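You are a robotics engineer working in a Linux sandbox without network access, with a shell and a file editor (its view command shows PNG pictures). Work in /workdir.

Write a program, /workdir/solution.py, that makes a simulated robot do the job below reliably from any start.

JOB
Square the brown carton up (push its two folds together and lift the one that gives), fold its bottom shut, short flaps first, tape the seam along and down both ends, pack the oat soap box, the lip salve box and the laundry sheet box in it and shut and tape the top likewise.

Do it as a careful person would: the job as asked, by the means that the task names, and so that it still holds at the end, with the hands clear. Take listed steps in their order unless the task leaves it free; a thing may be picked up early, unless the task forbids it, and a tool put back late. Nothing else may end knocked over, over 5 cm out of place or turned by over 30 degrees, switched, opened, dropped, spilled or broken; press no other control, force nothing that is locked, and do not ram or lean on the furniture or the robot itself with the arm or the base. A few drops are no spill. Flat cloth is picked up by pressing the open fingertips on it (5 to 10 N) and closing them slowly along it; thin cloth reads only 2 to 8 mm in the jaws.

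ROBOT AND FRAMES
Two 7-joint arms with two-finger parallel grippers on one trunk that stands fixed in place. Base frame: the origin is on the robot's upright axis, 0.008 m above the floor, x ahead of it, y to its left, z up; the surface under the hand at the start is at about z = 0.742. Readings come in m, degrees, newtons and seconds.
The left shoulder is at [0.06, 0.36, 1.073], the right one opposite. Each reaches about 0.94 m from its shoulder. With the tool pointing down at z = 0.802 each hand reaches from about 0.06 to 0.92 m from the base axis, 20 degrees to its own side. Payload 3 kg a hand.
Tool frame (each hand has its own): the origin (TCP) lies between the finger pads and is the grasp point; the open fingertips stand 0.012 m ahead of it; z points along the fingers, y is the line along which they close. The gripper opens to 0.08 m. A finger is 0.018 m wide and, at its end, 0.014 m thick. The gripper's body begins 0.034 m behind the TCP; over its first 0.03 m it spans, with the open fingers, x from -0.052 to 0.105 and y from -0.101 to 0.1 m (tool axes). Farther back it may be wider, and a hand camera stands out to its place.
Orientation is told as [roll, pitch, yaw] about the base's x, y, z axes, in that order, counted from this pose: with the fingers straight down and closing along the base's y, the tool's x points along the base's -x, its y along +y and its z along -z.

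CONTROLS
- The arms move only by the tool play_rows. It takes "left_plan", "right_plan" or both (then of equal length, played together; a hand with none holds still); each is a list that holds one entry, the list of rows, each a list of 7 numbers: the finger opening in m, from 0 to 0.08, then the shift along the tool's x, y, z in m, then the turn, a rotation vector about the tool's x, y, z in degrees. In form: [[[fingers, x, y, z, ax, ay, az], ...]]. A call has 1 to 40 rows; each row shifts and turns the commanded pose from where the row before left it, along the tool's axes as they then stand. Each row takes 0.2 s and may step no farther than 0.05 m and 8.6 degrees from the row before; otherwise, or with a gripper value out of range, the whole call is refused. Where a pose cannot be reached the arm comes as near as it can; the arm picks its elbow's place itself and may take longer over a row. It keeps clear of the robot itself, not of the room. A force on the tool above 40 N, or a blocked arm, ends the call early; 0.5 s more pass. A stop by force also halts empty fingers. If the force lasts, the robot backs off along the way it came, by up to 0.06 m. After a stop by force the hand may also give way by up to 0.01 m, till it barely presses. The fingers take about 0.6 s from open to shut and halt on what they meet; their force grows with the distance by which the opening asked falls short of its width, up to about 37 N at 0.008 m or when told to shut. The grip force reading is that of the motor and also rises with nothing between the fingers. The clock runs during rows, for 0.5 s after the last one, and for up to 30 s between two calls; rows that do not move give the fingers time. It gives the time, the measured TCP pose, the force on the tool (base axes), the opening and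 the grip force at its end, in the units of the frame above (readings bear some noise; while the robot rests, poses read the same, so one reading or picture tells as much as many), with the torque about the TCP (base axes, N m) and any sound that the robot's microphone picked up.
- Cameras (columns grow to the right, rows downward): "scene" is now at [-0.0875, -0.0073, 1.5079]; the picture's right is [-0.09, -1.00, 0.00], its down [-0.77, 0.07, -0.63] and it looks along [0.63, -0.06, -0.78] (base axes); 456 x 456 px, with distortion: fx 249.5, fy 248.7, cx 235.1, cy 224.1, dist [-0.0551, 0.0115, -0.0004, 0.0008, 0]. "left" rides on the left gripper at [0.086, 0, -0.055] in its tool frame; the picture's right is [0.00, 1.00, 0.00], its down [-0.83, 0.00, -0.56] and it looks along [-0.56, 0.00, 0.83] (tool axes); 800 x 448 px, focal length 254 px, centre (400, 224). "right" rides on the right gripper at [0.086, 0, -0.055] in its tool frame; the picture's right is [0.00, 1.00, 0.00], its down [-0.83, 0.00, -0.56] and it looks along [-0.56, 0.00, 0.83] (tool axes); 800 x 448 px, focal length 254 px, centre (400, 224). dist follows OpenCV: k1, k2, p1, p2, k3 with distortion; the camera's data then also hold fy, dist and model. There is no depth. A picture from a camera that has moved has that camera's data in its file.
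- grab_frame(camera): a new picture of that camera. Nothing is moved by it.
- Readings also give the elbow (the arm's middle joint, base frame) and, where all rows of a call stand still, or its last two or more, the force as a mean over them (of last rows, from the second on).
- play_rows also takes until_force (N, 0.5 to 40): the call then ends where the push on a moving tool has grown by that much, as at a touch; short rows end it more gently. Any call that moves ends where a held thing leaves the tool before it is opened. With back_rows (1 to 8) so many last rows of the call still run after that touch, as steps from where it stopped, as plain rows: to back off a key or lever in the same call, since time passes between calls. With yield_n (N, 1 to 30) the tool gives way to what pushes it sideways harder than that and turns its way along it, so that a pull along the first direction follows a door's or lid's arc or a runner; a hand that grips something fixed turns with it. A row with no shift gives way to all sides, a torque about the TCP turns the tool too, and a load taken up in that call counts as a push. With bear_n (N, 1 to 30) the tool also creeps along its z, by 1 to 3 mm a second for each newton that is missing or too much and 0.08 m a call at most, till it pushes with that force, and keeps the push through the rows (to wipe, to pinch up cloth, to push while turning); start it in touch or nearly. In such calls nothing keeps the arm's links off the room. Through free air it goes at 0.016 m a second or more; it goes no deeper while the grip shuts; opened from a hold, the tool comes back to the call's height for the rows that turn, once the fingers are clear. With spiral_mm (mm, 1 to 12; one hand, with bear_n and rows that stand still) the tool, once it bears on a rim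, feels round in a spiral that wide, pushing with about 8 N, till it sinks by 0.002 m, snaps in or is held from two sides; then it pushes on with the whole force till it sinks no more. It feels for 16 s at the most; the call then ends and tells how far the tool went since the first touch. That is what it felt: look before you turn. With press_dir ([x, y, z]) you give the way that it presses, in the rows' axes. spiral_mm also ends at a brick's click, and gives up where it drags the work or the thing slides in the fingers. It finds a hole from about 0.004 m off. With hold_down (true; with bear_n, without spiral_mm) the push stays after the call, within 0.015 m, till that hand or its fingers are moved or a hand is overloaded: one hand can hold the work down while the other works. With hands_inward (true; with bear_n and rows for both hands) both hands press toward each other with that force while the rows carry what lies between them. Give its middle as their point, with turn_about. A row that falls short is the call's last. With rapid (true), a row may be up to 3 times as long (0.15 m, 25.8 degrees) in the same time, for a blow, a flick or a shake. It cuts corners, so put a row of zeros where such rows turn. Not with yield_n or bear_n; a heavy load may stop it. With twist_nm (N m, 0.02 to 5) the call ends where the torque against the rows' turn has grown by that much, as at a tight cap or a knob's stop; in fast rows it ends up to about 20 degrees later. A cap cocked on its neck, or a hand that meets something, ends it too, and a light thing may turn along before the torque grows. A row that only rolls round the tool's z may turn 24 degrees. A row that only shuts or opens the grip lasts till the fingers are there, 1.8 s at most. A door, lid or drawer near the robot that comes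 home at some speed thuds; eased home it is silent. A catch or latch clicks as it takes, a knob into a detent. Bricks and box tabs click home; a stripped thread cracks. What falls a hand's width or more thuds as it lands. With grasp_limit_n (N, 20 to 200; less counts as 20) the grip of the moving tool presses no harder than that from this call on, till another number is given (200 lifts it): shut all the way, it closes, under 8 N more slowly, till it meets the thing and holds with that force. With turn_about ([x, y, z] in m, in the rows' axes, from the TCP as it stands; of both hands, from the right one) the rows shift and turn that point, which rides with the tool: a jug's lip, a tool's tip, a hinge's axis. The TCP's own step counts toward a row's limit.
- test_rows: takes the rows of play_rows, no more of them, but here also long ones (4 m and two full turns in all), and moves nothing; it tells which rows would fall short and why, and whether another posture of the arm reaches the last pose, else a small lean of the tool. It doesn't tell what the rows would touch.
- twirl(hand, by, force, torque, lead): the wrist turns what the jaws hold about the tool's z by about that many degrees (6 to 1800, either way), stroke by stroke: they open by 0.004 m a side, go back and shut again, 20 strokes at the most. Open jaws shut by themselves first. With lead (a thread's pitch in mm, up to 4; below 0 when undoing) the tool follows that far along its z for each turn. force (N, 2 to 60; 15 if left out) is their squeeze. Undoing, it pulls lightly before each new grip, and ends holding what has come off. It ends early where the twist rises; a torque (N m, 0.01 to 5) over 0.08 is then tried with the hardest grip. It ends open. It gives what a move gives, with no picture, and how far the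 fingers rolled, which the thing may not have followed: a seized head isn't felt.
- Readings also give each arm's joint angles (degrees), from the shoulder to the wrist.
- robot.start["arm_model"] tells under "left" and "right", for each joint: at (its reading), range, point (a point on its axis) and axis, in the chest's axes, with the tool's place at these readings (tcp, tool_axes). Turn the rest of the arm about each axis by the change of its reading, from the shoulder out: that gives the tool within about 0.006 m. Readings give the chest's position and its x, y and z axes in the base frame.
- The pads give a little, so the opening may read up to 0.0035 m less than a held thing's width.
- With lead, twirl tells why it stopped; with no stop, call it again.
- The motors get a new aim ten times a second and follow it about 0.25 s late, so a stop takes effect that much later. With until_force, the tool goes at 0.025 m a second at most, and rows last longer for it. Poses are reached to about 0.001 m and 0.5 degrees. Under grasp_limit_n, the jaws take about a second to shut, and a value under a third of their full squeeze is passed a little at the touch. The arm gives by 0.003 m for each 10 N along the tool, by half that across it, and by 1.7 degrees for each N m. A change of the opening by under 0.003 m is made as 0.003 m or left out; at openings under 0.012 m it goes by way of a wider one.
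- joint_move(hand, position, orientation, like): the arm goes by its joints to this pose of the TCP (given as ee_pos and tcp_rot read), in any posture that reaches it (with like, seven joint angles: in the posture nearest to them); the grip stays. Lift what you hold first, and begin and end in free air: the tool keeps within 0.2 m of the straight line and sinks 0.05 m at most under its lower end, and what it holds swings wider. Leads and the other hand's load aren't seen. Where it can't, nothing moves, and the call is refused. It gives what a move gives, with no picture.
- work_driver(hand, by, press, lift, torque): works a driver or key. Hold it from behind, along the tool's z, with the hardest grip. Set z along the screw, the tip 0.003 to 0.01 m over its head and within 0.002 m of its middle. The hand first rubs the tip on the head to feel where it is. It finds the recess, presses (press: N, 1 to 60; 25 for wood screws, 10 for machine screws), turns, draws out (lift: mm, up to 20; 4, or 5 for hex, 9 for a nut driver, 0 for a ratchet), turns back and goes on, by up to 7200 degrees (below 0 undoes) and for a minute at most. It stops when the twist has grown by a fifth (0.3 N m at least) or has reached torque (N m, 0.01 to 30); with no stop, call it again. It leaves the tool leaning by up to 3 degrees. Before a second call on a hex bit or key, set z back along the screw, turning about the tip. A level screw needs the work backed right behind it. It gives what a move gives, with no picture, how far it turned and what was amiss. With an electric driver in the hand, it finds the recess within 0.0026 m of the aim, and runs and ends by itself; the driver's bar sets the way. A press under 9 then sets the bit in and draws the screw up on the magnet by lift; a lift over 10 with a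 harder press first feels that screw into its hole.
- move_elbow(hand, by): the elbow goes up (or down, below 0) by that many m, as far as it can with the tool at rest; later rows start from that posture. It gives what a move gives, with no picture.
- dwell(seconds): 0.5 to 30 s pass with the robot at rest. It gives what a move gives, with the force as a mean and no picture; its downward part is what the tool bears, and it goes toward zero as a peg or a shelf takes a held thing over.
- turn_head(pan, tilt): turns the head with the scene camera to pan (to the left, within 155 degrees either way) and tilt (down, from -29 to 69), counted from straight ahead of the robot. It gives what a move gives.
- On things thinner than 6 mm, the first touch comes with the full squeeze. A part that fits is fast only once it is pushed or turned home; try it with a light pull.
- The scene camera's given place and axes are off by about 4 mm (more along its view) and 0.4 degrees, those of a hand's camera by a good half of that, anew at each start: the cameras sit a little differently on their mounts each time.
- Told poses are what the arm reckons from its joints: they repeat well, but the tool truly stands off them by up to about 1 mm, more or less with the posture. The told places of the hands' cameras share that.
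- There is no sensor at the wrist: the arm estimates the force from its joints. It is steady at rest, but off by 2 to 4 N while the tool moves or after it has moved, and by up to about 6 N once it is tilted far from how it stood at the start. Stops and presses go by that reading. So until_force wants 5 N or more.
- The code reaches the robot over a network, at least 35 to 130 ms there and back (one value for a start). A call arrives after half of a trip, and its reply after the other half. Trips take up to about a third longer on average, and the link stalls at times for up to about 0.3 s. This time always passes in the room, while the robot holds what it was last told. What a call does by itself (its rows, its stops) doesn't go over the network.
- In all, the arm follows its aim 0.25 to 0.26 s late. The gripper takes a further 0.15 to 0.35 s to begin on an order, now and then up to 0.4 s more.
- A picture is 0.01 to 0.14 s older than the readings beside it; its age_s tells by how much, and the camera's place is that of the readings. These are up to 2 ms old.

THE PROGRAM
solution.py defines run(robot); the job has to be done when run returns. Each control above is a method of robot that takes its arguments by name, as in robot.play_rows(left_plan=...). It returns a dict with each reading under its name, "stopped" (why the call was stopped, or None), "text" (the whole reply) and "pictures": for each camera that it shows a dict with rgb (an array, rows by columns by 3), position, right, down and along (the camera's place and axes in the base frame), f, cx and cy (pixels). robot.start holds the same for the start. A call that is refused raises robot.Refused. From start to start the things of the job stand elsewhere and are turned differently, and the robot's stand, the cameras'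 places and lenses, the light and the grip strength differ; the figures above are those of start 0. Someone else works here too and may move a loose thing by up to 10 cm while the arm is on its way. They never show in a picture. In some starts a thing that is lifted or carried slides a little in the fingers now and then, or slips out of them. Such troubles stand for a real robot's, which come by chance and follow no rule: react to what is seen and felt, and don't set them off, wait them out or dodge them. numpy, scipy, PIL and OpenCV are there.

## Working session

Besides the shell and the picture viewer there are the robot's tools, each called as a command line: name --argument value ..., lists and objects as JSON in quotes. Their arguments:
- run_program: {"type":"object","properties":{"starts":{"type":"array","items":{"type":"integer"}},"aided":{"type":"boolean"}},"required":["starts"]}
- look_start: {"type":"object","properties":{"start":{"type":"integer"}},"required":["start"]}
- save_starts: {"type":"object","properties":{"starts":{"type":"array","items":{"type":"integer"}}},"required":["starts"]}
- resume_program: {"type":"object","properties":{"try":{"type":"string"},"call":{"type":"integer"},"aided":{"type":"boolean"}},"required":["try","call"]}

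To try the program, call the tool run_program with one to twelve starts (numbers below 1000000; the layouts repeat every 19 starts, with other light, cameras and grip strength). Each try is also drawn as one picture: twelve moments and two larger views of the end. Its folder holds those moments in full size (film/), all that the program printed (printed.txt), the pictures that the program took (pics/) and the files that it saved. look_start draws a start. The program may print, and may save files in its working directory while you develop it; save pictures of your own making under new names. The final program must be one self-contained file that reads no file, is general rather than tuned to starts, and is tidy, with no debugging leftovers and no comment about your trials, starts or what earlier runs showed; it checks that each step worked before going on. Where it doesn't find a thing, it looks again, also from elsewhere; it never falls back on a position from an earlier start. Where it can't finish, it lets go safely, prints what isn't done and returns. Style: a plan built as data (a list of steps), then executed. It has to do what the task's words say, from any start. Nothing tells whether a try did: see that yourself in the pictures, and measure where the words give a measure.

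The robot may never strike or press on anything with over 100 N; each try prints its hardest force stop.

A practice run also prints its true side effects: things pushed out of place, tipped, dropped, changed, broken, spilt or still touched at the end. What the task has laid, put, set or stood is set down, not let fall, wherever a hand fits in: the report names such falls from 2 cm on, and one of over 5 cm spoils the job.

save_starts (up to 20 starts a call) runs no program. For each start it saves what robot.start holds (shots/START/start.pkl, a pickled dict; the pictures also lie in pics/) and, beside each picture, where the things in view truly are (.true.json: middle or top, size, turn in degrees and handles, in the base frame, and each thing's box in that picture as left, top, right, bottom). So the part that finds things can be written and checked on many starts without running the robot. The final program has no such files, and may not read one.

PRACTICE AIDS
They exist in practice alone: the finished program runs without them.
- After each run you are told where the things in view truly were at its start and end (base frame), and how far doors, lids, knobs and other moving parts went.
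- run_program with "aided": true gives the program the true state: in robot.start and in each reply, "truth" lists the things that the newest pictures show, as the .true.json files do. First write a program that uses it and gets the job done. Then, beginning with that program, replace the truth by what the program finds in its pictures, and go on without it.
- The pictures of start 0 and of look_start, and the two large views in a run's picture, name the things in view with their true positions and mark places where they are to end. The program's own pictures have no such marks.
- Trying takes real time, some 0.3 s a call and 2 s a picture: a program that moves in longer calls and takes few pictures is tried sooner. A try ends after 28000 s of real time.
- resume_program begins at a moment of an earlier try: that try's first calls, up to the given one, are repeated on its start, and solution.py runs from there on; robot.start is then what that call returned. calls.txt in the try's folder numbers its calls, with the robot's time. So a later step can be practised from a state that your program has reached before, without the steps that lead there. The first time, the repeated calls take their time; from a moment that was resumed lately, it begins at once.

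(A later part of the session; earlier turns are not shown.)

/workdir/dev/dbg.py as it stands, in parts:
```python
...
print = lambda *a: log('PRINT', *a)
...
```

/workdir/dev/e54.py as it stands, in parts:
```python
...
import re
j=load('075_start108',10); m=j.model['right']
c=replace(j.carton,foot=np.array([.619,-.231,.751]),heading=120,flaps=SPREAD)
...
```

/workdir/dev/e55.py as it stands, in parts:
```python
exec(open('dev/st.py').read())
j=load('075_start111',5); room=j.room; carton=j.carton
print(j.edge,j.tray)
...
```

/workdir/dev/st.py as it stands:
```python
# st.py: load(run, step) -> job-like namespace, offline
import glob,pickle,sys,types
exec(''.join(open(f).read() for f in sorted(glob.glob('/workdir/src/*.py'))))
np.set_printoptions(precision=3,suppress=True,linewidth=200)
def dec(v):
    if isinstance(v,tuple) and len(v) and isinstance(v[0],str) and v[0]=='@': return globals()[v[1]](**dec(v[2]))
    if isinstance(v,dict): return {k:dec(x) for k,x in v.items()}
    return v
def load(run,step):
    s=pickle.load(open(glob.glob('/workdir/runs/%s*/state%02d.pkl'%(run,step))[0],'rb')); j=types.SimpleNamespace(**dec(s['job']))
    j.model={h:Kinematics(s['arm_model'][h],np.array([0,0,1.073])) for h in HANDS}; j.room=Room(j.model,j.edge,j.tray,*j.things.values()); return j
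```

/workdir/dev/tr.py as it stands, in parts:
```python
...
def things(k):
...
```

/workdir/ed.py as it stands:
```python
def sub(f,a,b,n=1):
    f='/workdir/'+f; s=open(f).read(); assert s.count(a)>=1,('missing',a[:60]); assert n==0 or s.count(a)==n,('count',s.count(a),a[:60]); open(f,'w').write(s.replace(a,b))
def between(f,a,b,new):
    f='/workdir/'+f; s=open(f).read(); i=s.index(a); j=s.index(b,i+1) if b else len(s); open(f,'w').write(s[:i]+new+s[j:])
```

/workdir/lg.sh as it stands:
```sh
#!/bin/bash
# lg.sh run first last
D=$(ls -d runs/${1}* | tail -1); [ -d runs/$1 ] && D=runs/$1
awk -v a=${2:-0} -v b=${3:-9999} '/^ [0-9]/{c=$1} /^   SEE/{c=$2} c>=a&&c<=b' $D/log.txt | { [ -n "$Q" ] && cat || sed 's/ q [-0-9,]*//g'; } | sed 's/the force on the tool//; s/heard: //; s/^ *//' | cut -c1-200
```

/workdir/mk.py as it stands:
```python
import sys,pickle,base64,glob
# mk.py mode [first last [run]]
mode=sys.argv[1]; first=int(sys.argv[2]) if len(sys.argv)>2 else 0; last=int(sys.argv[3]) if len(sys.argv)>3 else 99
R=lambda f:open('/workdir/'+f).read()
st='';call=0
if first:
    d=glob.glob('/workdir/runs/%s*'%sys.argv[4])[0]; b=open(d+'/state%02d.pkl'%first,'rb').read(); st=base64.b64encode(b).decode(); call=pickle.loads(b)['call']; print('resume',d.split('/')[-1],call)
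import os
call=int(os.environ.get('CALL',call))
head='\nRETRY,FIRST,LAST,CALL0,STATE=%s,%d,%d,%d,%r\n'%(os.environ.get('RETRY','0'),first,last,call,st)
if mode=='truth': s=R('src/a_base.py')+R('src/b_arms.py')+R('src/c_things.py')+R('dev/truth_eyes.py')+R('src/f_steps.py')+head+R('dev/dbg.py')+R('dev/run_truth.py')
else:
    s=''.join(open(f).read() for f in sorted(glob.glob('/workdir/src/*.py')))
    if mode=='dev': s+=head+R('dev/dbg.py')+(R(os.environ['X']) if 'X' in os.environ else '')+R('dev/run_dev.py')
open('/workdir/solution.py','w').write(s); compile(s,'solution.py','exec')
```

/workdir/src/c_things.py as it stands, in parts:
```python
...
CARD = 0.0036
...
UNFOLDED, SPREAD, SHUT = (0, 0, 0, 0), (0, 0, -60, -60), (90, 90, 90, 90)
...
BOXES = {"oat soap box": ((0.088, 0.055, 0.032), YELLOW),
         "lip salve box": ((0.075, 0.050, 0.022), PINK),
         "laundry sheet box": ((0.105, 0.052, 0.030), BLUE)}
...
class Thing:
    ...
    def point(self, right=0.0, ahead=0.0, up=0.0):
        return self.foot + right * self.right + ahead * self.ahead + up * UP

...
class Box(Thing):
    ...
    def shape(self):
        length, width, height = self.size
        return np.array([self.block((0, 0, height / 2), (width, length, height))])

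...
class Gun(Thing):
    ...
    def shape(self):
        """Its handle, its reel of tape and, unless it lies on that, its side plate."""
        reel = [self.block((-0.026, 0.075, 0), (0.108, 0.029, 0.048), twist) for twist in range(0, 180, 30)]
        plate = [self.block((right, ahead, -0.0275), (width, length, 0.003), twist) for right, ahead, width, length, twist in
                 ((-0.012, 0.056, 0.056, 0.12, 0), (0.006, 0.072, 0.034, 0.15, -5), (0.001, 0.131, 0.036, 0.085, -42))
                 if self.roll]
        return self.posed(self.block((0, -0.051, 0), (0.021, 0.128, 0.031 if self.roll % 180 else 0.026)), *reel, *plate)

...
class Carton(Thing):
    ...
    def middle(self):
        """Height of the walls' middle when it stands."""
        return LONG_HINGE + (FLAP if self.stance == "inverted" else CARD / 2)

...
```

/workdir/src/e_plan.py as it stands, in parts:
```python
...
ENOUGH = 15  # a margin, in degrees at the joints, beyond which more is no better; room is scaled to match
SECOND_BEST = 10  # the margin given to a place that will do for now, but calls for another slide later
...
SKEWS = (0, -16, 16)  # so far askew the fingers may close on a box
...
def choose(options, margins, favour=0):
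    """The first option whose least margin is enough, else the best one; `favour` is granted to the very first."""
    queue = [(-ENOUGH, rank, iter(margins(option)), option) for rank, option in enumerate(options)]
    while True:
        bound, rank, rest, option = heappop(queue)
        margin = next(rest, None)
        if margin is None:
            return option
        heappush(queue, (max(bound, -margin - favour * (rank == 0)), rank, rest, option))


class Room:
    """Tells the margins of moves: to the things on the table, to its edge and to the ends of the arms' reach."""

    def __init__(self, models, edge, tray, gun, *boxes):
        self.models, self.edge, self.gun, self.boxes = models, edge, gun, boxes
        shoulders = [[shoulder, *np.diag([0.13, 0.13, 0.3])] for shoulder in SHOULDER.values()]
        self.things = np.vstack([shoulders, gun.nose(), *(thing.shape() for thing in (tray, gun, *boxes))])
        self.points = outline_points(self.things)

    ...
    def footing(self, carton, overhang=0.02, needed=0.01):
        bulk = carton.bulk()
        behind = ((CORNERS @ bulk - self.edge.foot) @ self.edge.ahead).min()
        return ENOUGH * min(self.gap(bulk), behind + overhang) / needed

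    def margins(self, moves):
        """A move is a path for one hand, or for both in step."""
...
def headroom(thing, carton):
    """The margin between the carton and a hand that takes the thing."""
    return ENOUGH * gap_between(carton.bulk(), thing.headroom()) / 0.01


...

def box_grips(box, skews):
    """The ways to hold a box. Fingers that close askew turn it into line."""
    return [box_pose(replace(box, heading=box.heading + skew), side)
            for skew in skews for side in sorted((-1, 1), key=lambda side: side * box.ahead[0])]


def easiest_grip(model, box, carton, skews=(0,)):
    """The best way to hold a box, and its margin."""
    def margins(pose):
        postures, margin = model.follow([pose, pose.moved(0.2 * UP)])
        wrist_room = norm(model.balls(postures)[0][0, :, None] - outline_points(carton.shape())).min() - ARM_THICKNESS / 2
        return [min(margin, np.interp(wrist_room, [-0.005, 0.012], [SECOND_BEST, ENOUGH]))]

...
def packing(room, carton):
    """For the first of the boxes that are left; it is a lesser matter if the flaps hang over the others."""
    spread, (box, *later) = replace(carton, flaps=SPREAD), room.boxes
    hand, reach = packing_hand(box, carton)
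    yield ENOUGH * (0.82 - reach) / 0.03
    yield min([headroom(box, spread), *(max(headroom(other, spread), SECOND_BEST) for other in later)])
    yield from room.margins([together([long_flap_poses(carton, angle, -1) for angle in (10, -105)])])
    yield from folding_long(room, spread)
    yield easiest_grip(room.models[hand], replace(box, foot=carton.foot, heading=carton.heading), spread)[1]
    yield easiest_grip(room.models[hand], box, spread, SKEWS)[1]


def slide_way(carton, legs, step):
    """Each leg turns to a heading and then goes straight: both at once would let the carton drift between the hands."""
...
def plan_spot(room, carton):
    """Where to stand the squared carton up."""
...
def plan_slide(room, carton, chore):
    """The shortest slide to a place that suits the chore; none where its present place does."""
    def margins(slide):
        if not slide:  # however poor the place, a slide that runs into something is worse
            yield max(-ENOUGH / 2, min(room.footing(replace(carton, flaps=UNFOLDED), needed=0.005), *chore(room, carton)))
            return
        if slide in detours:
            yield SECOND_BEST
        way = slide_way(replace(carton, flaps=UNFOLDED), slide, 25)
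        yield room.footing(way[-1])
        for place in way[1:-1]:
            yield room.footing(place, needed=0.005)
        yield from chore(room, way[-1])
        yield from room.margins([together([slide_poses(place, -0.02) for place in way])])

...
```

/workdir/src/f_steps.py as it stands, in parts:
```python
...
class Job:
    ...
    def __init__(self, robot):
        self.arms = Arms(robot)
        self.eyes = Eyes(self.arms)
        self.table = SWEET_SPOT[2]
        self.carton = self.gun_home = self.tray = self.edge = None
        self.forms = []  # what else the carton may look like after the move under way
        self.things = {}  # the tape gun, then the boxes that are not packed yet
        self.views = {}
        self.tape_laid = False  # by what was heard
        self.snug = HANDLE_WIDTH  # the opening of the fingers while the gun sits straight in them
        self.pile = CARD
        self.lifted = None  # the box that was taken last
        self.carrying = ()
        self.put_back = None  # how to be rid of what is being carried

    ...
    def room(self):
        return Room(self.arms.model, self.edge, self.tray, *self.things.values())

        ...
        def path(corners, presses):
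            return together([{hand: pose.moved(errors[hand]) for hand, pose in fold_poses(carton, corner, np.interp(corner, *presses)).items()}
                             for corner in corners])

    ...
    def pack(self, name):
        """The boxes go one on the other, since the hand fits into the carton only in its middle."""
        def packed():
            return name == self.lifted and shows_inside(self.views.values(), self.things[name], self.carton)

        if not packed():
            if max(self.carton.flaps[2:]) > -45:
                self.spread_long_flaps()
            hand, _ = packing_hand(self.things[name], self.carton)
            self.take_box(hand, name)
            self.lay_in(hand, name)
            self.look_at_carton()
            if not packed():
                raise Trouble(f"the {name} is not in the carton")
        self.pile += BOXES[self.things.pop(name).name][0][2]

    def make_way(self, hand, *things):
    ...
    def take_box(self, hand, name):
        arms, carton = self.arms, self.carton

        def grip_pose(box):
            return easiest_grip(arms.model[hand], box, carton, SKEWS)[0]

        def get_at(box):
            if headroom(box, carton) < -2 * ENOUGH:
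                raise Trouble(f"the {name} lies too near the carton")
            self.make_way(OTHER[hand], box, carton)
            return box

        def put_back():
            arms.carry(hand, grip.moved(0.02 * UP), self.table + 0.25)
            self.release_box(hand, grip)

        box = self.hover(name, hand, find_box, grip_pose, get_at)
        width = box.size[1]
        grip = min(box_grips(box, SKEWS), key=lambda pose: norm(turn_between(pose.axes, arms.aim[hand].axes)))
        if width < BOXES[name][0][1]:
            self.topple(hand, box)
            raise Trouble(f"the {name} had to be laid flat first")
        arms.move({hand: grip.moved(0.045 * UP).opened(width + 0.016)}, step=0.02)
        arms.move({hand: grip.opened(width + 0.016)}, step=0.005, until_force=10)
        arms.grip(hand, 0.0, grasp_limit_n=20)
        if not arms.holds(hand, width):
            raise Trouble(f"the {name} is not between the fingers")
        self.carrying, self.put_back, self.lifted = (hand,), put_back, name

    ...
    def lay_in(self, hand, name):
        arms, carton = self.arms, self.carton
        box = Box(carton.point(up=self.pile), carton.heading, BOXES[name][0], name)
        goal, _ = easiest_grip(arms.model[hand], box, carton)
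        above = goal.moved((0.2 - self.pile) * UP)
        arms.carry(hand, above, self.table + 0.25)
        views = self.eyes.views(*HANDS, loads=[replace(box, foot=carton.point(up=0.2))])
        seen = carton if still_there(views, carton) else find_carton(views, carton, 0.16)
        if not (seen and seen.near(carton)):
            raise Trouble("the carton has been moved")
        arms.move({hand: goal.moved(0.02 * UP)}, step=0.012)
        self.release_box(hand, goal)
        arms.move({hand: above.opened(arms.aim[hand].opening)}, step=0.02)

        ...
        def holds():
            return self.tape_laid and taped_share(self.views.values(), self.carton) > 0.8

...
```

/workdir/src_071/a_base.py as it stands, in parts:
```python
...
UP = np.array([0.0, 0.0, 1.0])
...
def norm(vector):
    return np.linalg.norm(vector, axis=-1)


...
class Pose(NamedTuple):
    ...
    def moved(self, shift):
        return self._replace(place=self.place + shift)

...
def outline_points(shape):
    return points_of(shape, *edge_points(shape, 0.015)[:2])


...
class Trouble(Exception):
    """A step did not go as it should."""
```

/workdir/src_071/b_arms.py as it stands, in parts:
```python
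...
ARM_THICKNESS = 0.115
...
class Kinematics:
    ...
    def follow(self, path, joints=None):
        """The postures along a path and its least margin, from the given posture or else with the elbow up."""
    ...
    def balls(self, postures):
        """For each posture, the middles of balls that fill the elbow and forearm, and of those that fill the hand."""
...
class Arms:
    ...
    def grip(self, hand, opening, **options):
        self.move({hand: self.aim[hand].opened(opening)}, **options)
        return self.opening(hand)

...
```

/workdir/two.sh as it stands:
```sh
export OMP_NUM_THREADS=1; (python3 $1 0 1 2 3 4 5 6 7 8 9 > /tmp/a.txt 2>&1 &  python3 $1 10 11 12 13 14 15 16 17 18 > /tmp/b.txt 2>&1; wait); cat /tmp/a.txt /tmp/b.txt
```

```bash
cd /workdir && export OMP_NUM_THREADS=1 && cat > /tmp/e.py <<'E'
import sys; sys.path.insert(0,'/workdir')
from ed import *
f='src/e_plan.py'
between(f,"    queue = [(-ENOUGH, rank","class Room",'''    queue = [(-ENOUGH, rank, ENOUGH, iter(margins(option)), option) for rank, option in enumerate(options)]
    while True:
        cost, rank, least, rest, option = heappop(queue)
        margin = next(rest, None)
        if margin is None:
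            return option
        margin += favour * (rank == 0)
        cost += max(0, least - margin) + max(0, SECOND_BEST - margin) / 2  # one poor margin is no excuse for another
        heappush(queue, (round(cost, 3), rank, min(least, margin), rest, option))


''')
sub(f,'''            yield max(-ENOUGH / 2, min(room.footing(replace(carton, flaps=UNFOLDED), needed=0.005), *chore(room, carton)))
''','''            footing = room.footing(replace(carton, flaps=UNFOLDED), needed=0.005)
            yield from (max(margin, -ENOUGH / 2) for margin in (footing, *chore(room, carton)))
''')
sub(f,'''        for place in way[1:-1]:
            yield room.footing(place, needed=0.005)
''','''        yield min(room.footing(place, needed=0.005) for place in way[1:-1])
''')
sub(f,"        return [min(margin, np.interp(wrist_room, [-0.005, 0.012], [SECOND_BEST, ENOUGH]))]","        return [min(margin, ENOUGH * (wrist_room + 0.005) / 0.015)]")
sub(f,'"""The ways to hold a box. Fingers that close askew turn it into line."""','"""The ways to hold a box, the straight ones first."""')
f='src/f_steps.py'
sub(f,'''            if headroom(box, carton) < -2 * ENOUGH:
''','''            awkward = easiest_grip(arms.model[hand], box, carton, SKEWS)[1] < 0
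            if headroom(box, carton) < -2 * ENOUGH or awkward and plan_slide(self.room(), carton, packing):
''')
sub(f,'''        if not arms.holds(hand, width):
            raise Trouble(f"the {name} is not between''','''        if not arms.holds(hand, width + 0.009 * abs(grip.axes[:, 1] @ box.ahead)):
            raise Trouble(f"the {name} is not between''')
E
python3 /tmp/e.py; bash two.sh dev/e28.py | sed 's/ *\[z[^]]*\]//g' | cut -c1-300
```

```text
 0 drag [ 0. -2.] 0 |spot 61,-13,70 |tape 64,-21,100  11s|roll 65,-25,100 |p1R - m12#1|p2R - |p3R - |s 64,-21,70 |tape 64,-21,100
 1 drag [-1. -5.] 0 |spot 62,-13,70 |tape 66,2,90  15s|roll 66,-6,80 |p1L 63,-6,120  9s|p2L 63,-6,130 |s 63,-6,70 |tape - m11#7
 2 drag [-3.  5.] 0 |spot 57,-19,70 |tape 58,-15,110 m10#8 10s|roll 59,-26,70 |p1R - m13#11|p2R 58,-30,90 |p3R - |s 56,-25,60  4s|tape 57,-29,100 m13#8 6s
 3 drag [-2. -1.] 0 |spot 65,-13,60 |tape 68,-5,70|roll 66,-9,110 |p1L 64,-6,130  6s|s 64,-6,70 |l - m12#4|tape - m13#7
 4 drag - |spot 62,-13,70 |tape 65,3,80  12s|roll 62,-13,80 |p1L 61,-9,110  7s|p2L 58,-6,130  4s|s 58,-6,80 |tape 59,-14,110  6s
 5 drag [-3. -2.] 12 |spot 59,-13,70 |tape 60,-9,110 m13#8 14s|roll - m12#1|p2L 58,-6,130  4s|s 58,-6,80 |l 57,-10,80 |tape 58,-14,110  15s
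 6 drag [-3.  4.] -12 |spot 62,-13,70 |tape 65,3,90  24s|roll 64,-5,80 |p1L 64,-5,120 |p2L - m9#11 9s|s 62,-9,60 |l - m11#4|tape 60,-12,110  5s
 7 drag [-6.  1.] -12 |spot 62,-13,70 |tape 64,-21,100 m13#8 6s|roll 64,-21,110 |p1R 65,-25,110 |p2R - m10#11|p3L 61,-13,50 m8#12 26s|l - m11#4|tape 62,-21,100
 8 drag [-5. -1.] 0 |spot 63,-13,70 |tape 67,-2,80  8s|roll 65,-14,80 |p1L 64,-6,120  16s|p2L 63,-7,130  6s|s 63,-7,70 |tape - m10#7
 9 drag [-6.  6.] -24 |spot 60,-13,70 |tape 60,-25,100 m10#8 3s|roll - m11#1|p1R 60,-25,90 |p2R - m13#11|p3L 60,-13,60 m7#12 32s|l 60,-13,70 |tape 59,-16,110
10 drag - |spot 66,-13,60 |tape 68,-5,70|roll 66,-13,70 |p1L 63,-5,110 m13#12 18s|p2L - m4#11 34s|p3L - m11#11|s 64,-9,70 |tape 65,-13,100
11 drag [-7. -6.] 0 |spot 68,-13,70 m10#9 13s|s 67,-16,70 m10#4 22s|tape 66,-12,100 m13#5 5s|roll 68,-20,110 |p1R - |p2L 68,-12,110 m-4#13 20s|p3L - m3#11 21s|s 67,-16,70  14s|tape 68,-8,90  4s
12 drag [-0.  0.] 12 |spot 61,-13,70 |tape 64,3,80  11s|p1L - m10#2|p2L 63,-5,130  10s|s 63,-5,70 |l - m12#4|tape - m12#7
13 drag [-6. -1.] 12 |spot 64,-16,60 |tape 62,-20,100 m10#0 5s|roll 63,-24,110 |p1R - m6#12|p2R 64,-28,100 |p3R - |s 65,-20,70  5s|tape 63,-20,100  4s
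14 drag [-6. -4.] 0 |spot 62,-13,70 |tape 65,3,80  11s|roll 62,-9,70 |p1L 62,-9,110 |p2L 59,-6,130  4s|s 59,-6,80 |l 59,-10,80 |tape 60,-13,110
15 drag - |spot 66,-19,70 m11#10 11s|s - m11#4|tape 66,-15,100 m13#8 9s|roll 68,-27,100 |p1R - |p2R - m10#11|p3L 66,-15,110 m4#12 12s|s 66,-15,70 |tape 65,-18,100
16 drag [-11.  -3.] -12 m2#6 5s|spot 58,-25,70 m12#0 3s|tape 61,-32,90 m7#9 10s|roll 61,-32,110 |p1R 56,-37,80 m9#5 18s|p2R 56,-37,90 |p3R - |s 59,-29,70 |tape 59,-29,100
17 drag [-2. -1.] -24 |spot 59,-13,70 |tape 59,-13,110 m12#7 8s|p1L - m10#2|p2R 64,-24,100 |p3R - |s 61,-24,60 |l - m14#4|tape 63,-20,100  3s
18 drag [-7.  2.] -24 |spot 60,-13,70 |tape 60,-13,110 m11#7 10s|roll 63,-21,80 |p1R - m13#11|p2R 61,-17,130  8s|p3R - |s 61,-17,70 |tape 59,-14,110  4s
```

```bash
cd /workdir && export OMP_NUM_THREADS=1 && cat > /tmp/e.py <<'E'
import sys; sys.path.insert(0,'/workdir')
from ed import *
f='src/e_plan.py'
sub(f,"        return [min(margin, ENOUGH * (wrist_room + 0.005) / 0.015)]","        return [min(margin, np.interp(wrist_room, [-0.03, -0.005, 0.012], [-40, SECOND_BEST, ENOUGH]))]")
sub(f,"    yield easiest_grip(room.models[hand], replace(box, foot=carton.foot, heading=carton.heading), spread)[1]","    yield easiest_grip(room.models[hand], packed_box(box.name, carton), spread)[1]")
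sub(f,'''def box_grips(''','''def packed_box(name, carton):
    """The boxes go one on the other, since the hand fits into the carton only in its middle."""
    heights = [size[2] for size, _ in BOXES.values()]
    return Box(carton.point(up=CARD + sum(heights[:list(BOXES).index(name)])), carton.heading, BOXES[name][0], name)


def box_grips(''')
f='src/f_steps.py'
sub(f,'''        """The boxes go one on the other, since the hand fits into the carton only in its middle."""
''','')
sub(f,"        self.pile += BOXES[self.things.pop(name).name][0][2]\n","        del self.things[name]\n")
sub(f,"        self.pile = CARD\n","")
sub(f,"        box = Box(carton.point(up=self.pile), carton.heading, BOXES[name][0], name)\n","        box = packed_box(name, carton)\n")
sub(f,"        above = goal.moved((0.2 - self.pile) * UP)\n","        above = goal.moved(carton.point(up=0.2) - box.foot)\n")
E
python3 /tmp/e.py; grep -n pile src/*.py dev/dbg.py dev/run_dev.py dev/x*.py | cut -c1-120; grep -n "Box(" dev/off2.py dev/tr.py dev/top.py | cut -c1-200
```

```text
dev/tr.py:14:        if n in T: g=T[n]; o[n]=Box(np.array([*g['centre'][:2],g['foot_top_z'][0]]),g["yaw"],BOXES[n][0],n)
dev/top.py:8:    t=T['toiletries tray']; o['tray']=Box(np.array([*t['centre'][:2],o['zt']]),t['yaw'],(0.17,0.26,0.01))
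dev/top.py:24:        if n in('carton leaflet','washing tub'): dshape(im,Box(np.array(t['centre']),t['yaw'],tuple(t['size'])).shape(),(0,160,0))
```

```bash
cd /workdir && export OMP_NUM_THREADS=1 && bash two.sh dev/e28.py | sed 's/ *\[z[^]]*\]//g; s/^\(..\) drag[^|]*|/\1 /' | cut -c1-300; cat > dev/e56.py <<'E'
exec(open('dev/st.py').read())
j=load('075_start108',10); b=j.room.boxes[0]; j.things[b.name]=replace(b,foot=np.array([.794,-.029,.755]),heading=61)
room=Room(j.model,j.edge,j.tray,*j.things.values())
c=replace(j.carton,foot=np.array([.619,-.231,.751]),heading=120,flaps=SPREAD)
print(np.round(list(packing(room,c)))); sl=plan_slide(room,c,packing); c=slide_way(c,sl,25)[-1]; print(sl,c.foot,np.round(list(packing(room,c))))
j=load('075_start111',5); print(plan_spot(j.room,j.carton))
E
python3 dev/e56.py
```

```text
 0 spot 61,-13,70 |tape 64,-21,100  11s|roll 65,-25,100 |p1R - m12#1|p2R - |p3R - |s 64,-21,70 |tape 64,-21,100
 1 spot 62,-13,70 |tape 66,2,90  15s|roll 66,-6,80 |p1L - m12#11|s 65,-10,60 |tape 65,-10,100
 2 spot 57,-19,70 |tape 58,-15,110 m10#8 10s|roll 59,-26,70 |p1R - |p2R - |p3R - |s 57,-29,60 m13#8 8s|tape 57,-29,100 m13#8 7s
 3 spot 65,-13,60 |tape 68,-5,70|roll 66,-9,110 |p1L 64,-6,130  6s|s 64,-6,70 |l - m12#4|tape - m13#7
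 4 spot 62,-13,70 |tape 65,3,80  11s|roll 62,-13,80 |p1L - m12#11|p3L - m13#11|s 62,-13,60 |tape 64,-21,100  6s
 5 spot 59,-13,70 |tape 60,-9,110 m13#8 14s|roll - m12#1|p3L - m13#11|s 60,-9,60 |l - m12#4|tape 58,-13,110 m14#8 12s
 6 spot 62,-13,70 |tape 65,3,90  23s|roll 64,-5,80 |p1L - m12#10|p2L - m12#10|p3L - m12#10|s 63,-9,60 |l - m12#4|tape 65,-17,100  5s
 7 spot 62,-13,70 |tape 64,-21,100 m13#8 6s|roll 64,-21,110 |p1R 65,-25,110 |p2R - m14#1|p3L 62,-17,120 |s 62,-17,70 |tape 64,-22,100  5s
 8 spot 63,-13,70 |tape 67,-2,80  8s|roll 65,-14,80 |p1L - m11#11|p3L - m13#11|s - m11#4|tape 65,-14,100
 9 spot 60,-13,70 |tape 60,-25,100 m10#8 3s|roll - m11#1|p1R 60,-25,90 |p2R - |p3L 60,-21,120 |s 60,-21,70 |tape 59,-28,100  3s
10 spot 66,-13,60 |tape 68,-5,70|roll 66,-13,70 |p1L - m12#11|tape 66,-13,100
11 spot 68,-13,70 m10#9 12s|s 67,-16,70 m10#4 22s|tape 66,-12,100 m13#5 5s|roll 68,-20,110 |p1R - |p2L 68,-13,70 |p3L - m13#11|s - m9#3 4s|tape - m11#7
12 spot 61,-13,70 |tape 64,3,80  10s|p1L - m10#2|p2L - m10#2|p3L 64,-1,90 |s 64,-1,60 |tape 64,-1,100
13 spot 64,-16,60 |tape 62,-20,100 m10#0 5s|roll 63,-24,110 |p1R - m6#12|p2R 64,-28,110 |p3R - |s 63,-24,70 |tape 63,-24,100  10s
14 spot 62,-13,70 |tape 65,3,80  11s|roll 62,-9,70 |p1L 62,-9,110 |p3L - m12#11|s 62,-9,70 |tape 62,-9,110
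15 spot 66,-19,70 m11#10 11s|s - m11#4|tape 66,-15,100 m13#8 9s|roll 68,-27,100 |p1R - |p2R - |p3L 66,-15,70  3s|tape 66,-15,100
16 spot 58,-25,70 m12#0 3s|tape 61,-32,90 m7#9 10s|roll 61,-32,110 |p1R 56,-37,80 m9#5 17s|p2R 56,-37,90 |p3R - |s 59,-29,70 |tape 59,-29,100
17 spot 59,-13,70 |tape 59,-13,110 m12#7 8s|p1L - m10#2|p2R 64,-24,100 |p3R - |s 61,-24,60 |l - m14#4|tape 63,-20,100  3s
18 spot 60,-13,70 |tape 60,-13,110 m11#7 10s|roll 63,-21,80 |p1R - |p2R - |p3R - |s 62,-20,60 |l - m13#4|tape 59,-13,110  6s
[  7.  41. 154.  37.  43.  24. 156.  35.  30.  33.  15.   6.]
() [ 0.619 -0.231  0.751] [  7.  41. 154.  37.  43.  24. 156.  35.  30.  33.  15.   6.]
Carton(foot=array([ 0.595, -0.249,  0.755]), heading=70, stance='inverted', corner=90.0, flaps=(0, 0, 0, 0))
```

```bash
cd /workdir && export OMP_NUM_THREADS=1 && cat > dev/e57.py <<'E'
exec(open('dev/st.py').read())
j=load('075_start108',10); m=j.model['right']; box=replace(j.room.boxes[0],foot=np.array([.794,-.029,.755]),heading=61)
c=replace(j.carton,foot=np.array([.619,-.231,.751]),heading=120,flaps=SPREAD); A=np.array([c.right,c.ahead,UP])
print(np.degrees([m.low,m.high]))
for p in box_grips(box,SKEWS):
    post,mm=m.follow([p,p.moved(0.2*UP)]); B=m.balls(post)[0][0]; w=norm(B[:,None]-outline_points(c.shape())).min(1)-ARM_THICKNESS/2
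    print(np.degrees(post[0]).round(),round(mm),(w*1000).round()[2:5],A@(B[2]-c.foot))
E
python3 dev/e57.py; Q=1 ./lg.sh 075_start108 254 262 | cut -c1-170
```

```text
[[-164.  -99. -164.    6. -164.  -33. -209.]
 [ 164.   99.  164.  174.  164.  179.  119.]]
[ 28.  79.  -6.  30.  -4.  84. -34.] -56 [57. 73. 89.] [0.166 0.128 0.257]
[   2.   70.   34.   63.  -28.   41. -209.] -6 [-25.   1.  69.] [0.116 0.057 0.207]
[ 27.  81.  -4.  25.  -1.  88. -19.] -62 [52. 75. 87.] [0.166 0.115 0.259]
[   5.   68.   28.   66.  -29.   36. -191.] 14 [-29.   3.  68.] [0.111 0.066 0.204]
[ 30.  82. -11.  25.  -2.  83. -49.] -44 [57. 68. 80.] [0.166 0.138 0.25 ]
[ 31.  68. -16.  57.  38.  50. 106.] 6 [-2. 46. 91.] [0.134 0.084 0.223]
254 t512 | l 440,330,1113 F -1,-1,-1 w80.1 q -9,-32,12,143,7,69,-1
255 t518 | r 742,-24,1022 F -0,-0,3 w80.1 q 29,39,-9,72,24,66,101
256 t519 | r 778,-6,902 F -0,-1,1 w80.1 q 27,56,-7,59,26,61,99
SEE 257 box r0.16 true (794,-29,755) 61.0 err 0,-1,1/0.2 q0.72,0.72
258 t520 | l 440,310,1112 F -1,-1,-0 w80.1 q -8,-32,13,143,7,69,1
259 t522 | r 742,-24,1021 F 1,0,2 w80.1 q 30,39,-10,72,25,66,100
260 t530 | r 771,-38,1022 F -0,-1,1 w80.1 q 2,40,29,78,-15,50,-195
261 t531 | r 798,-26,902 F -1,-0,2 w80.1 q 6,54,26,71,-19,43,-194
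SEE 262 box r0.16 true (794,-29,755) 61.0 err -0,-1,1/0.7 q0.80,0.99
```

```bash
cd /workdir && export OMP_NUM_THREADS=1 && RETRY=1 python3 mk.py dev; python3 dev/mock.py 16 13 2>&1 | tail -8 | cut -c1-200
```

```text
16 t923 END t923 
13 t894 END t894 
```

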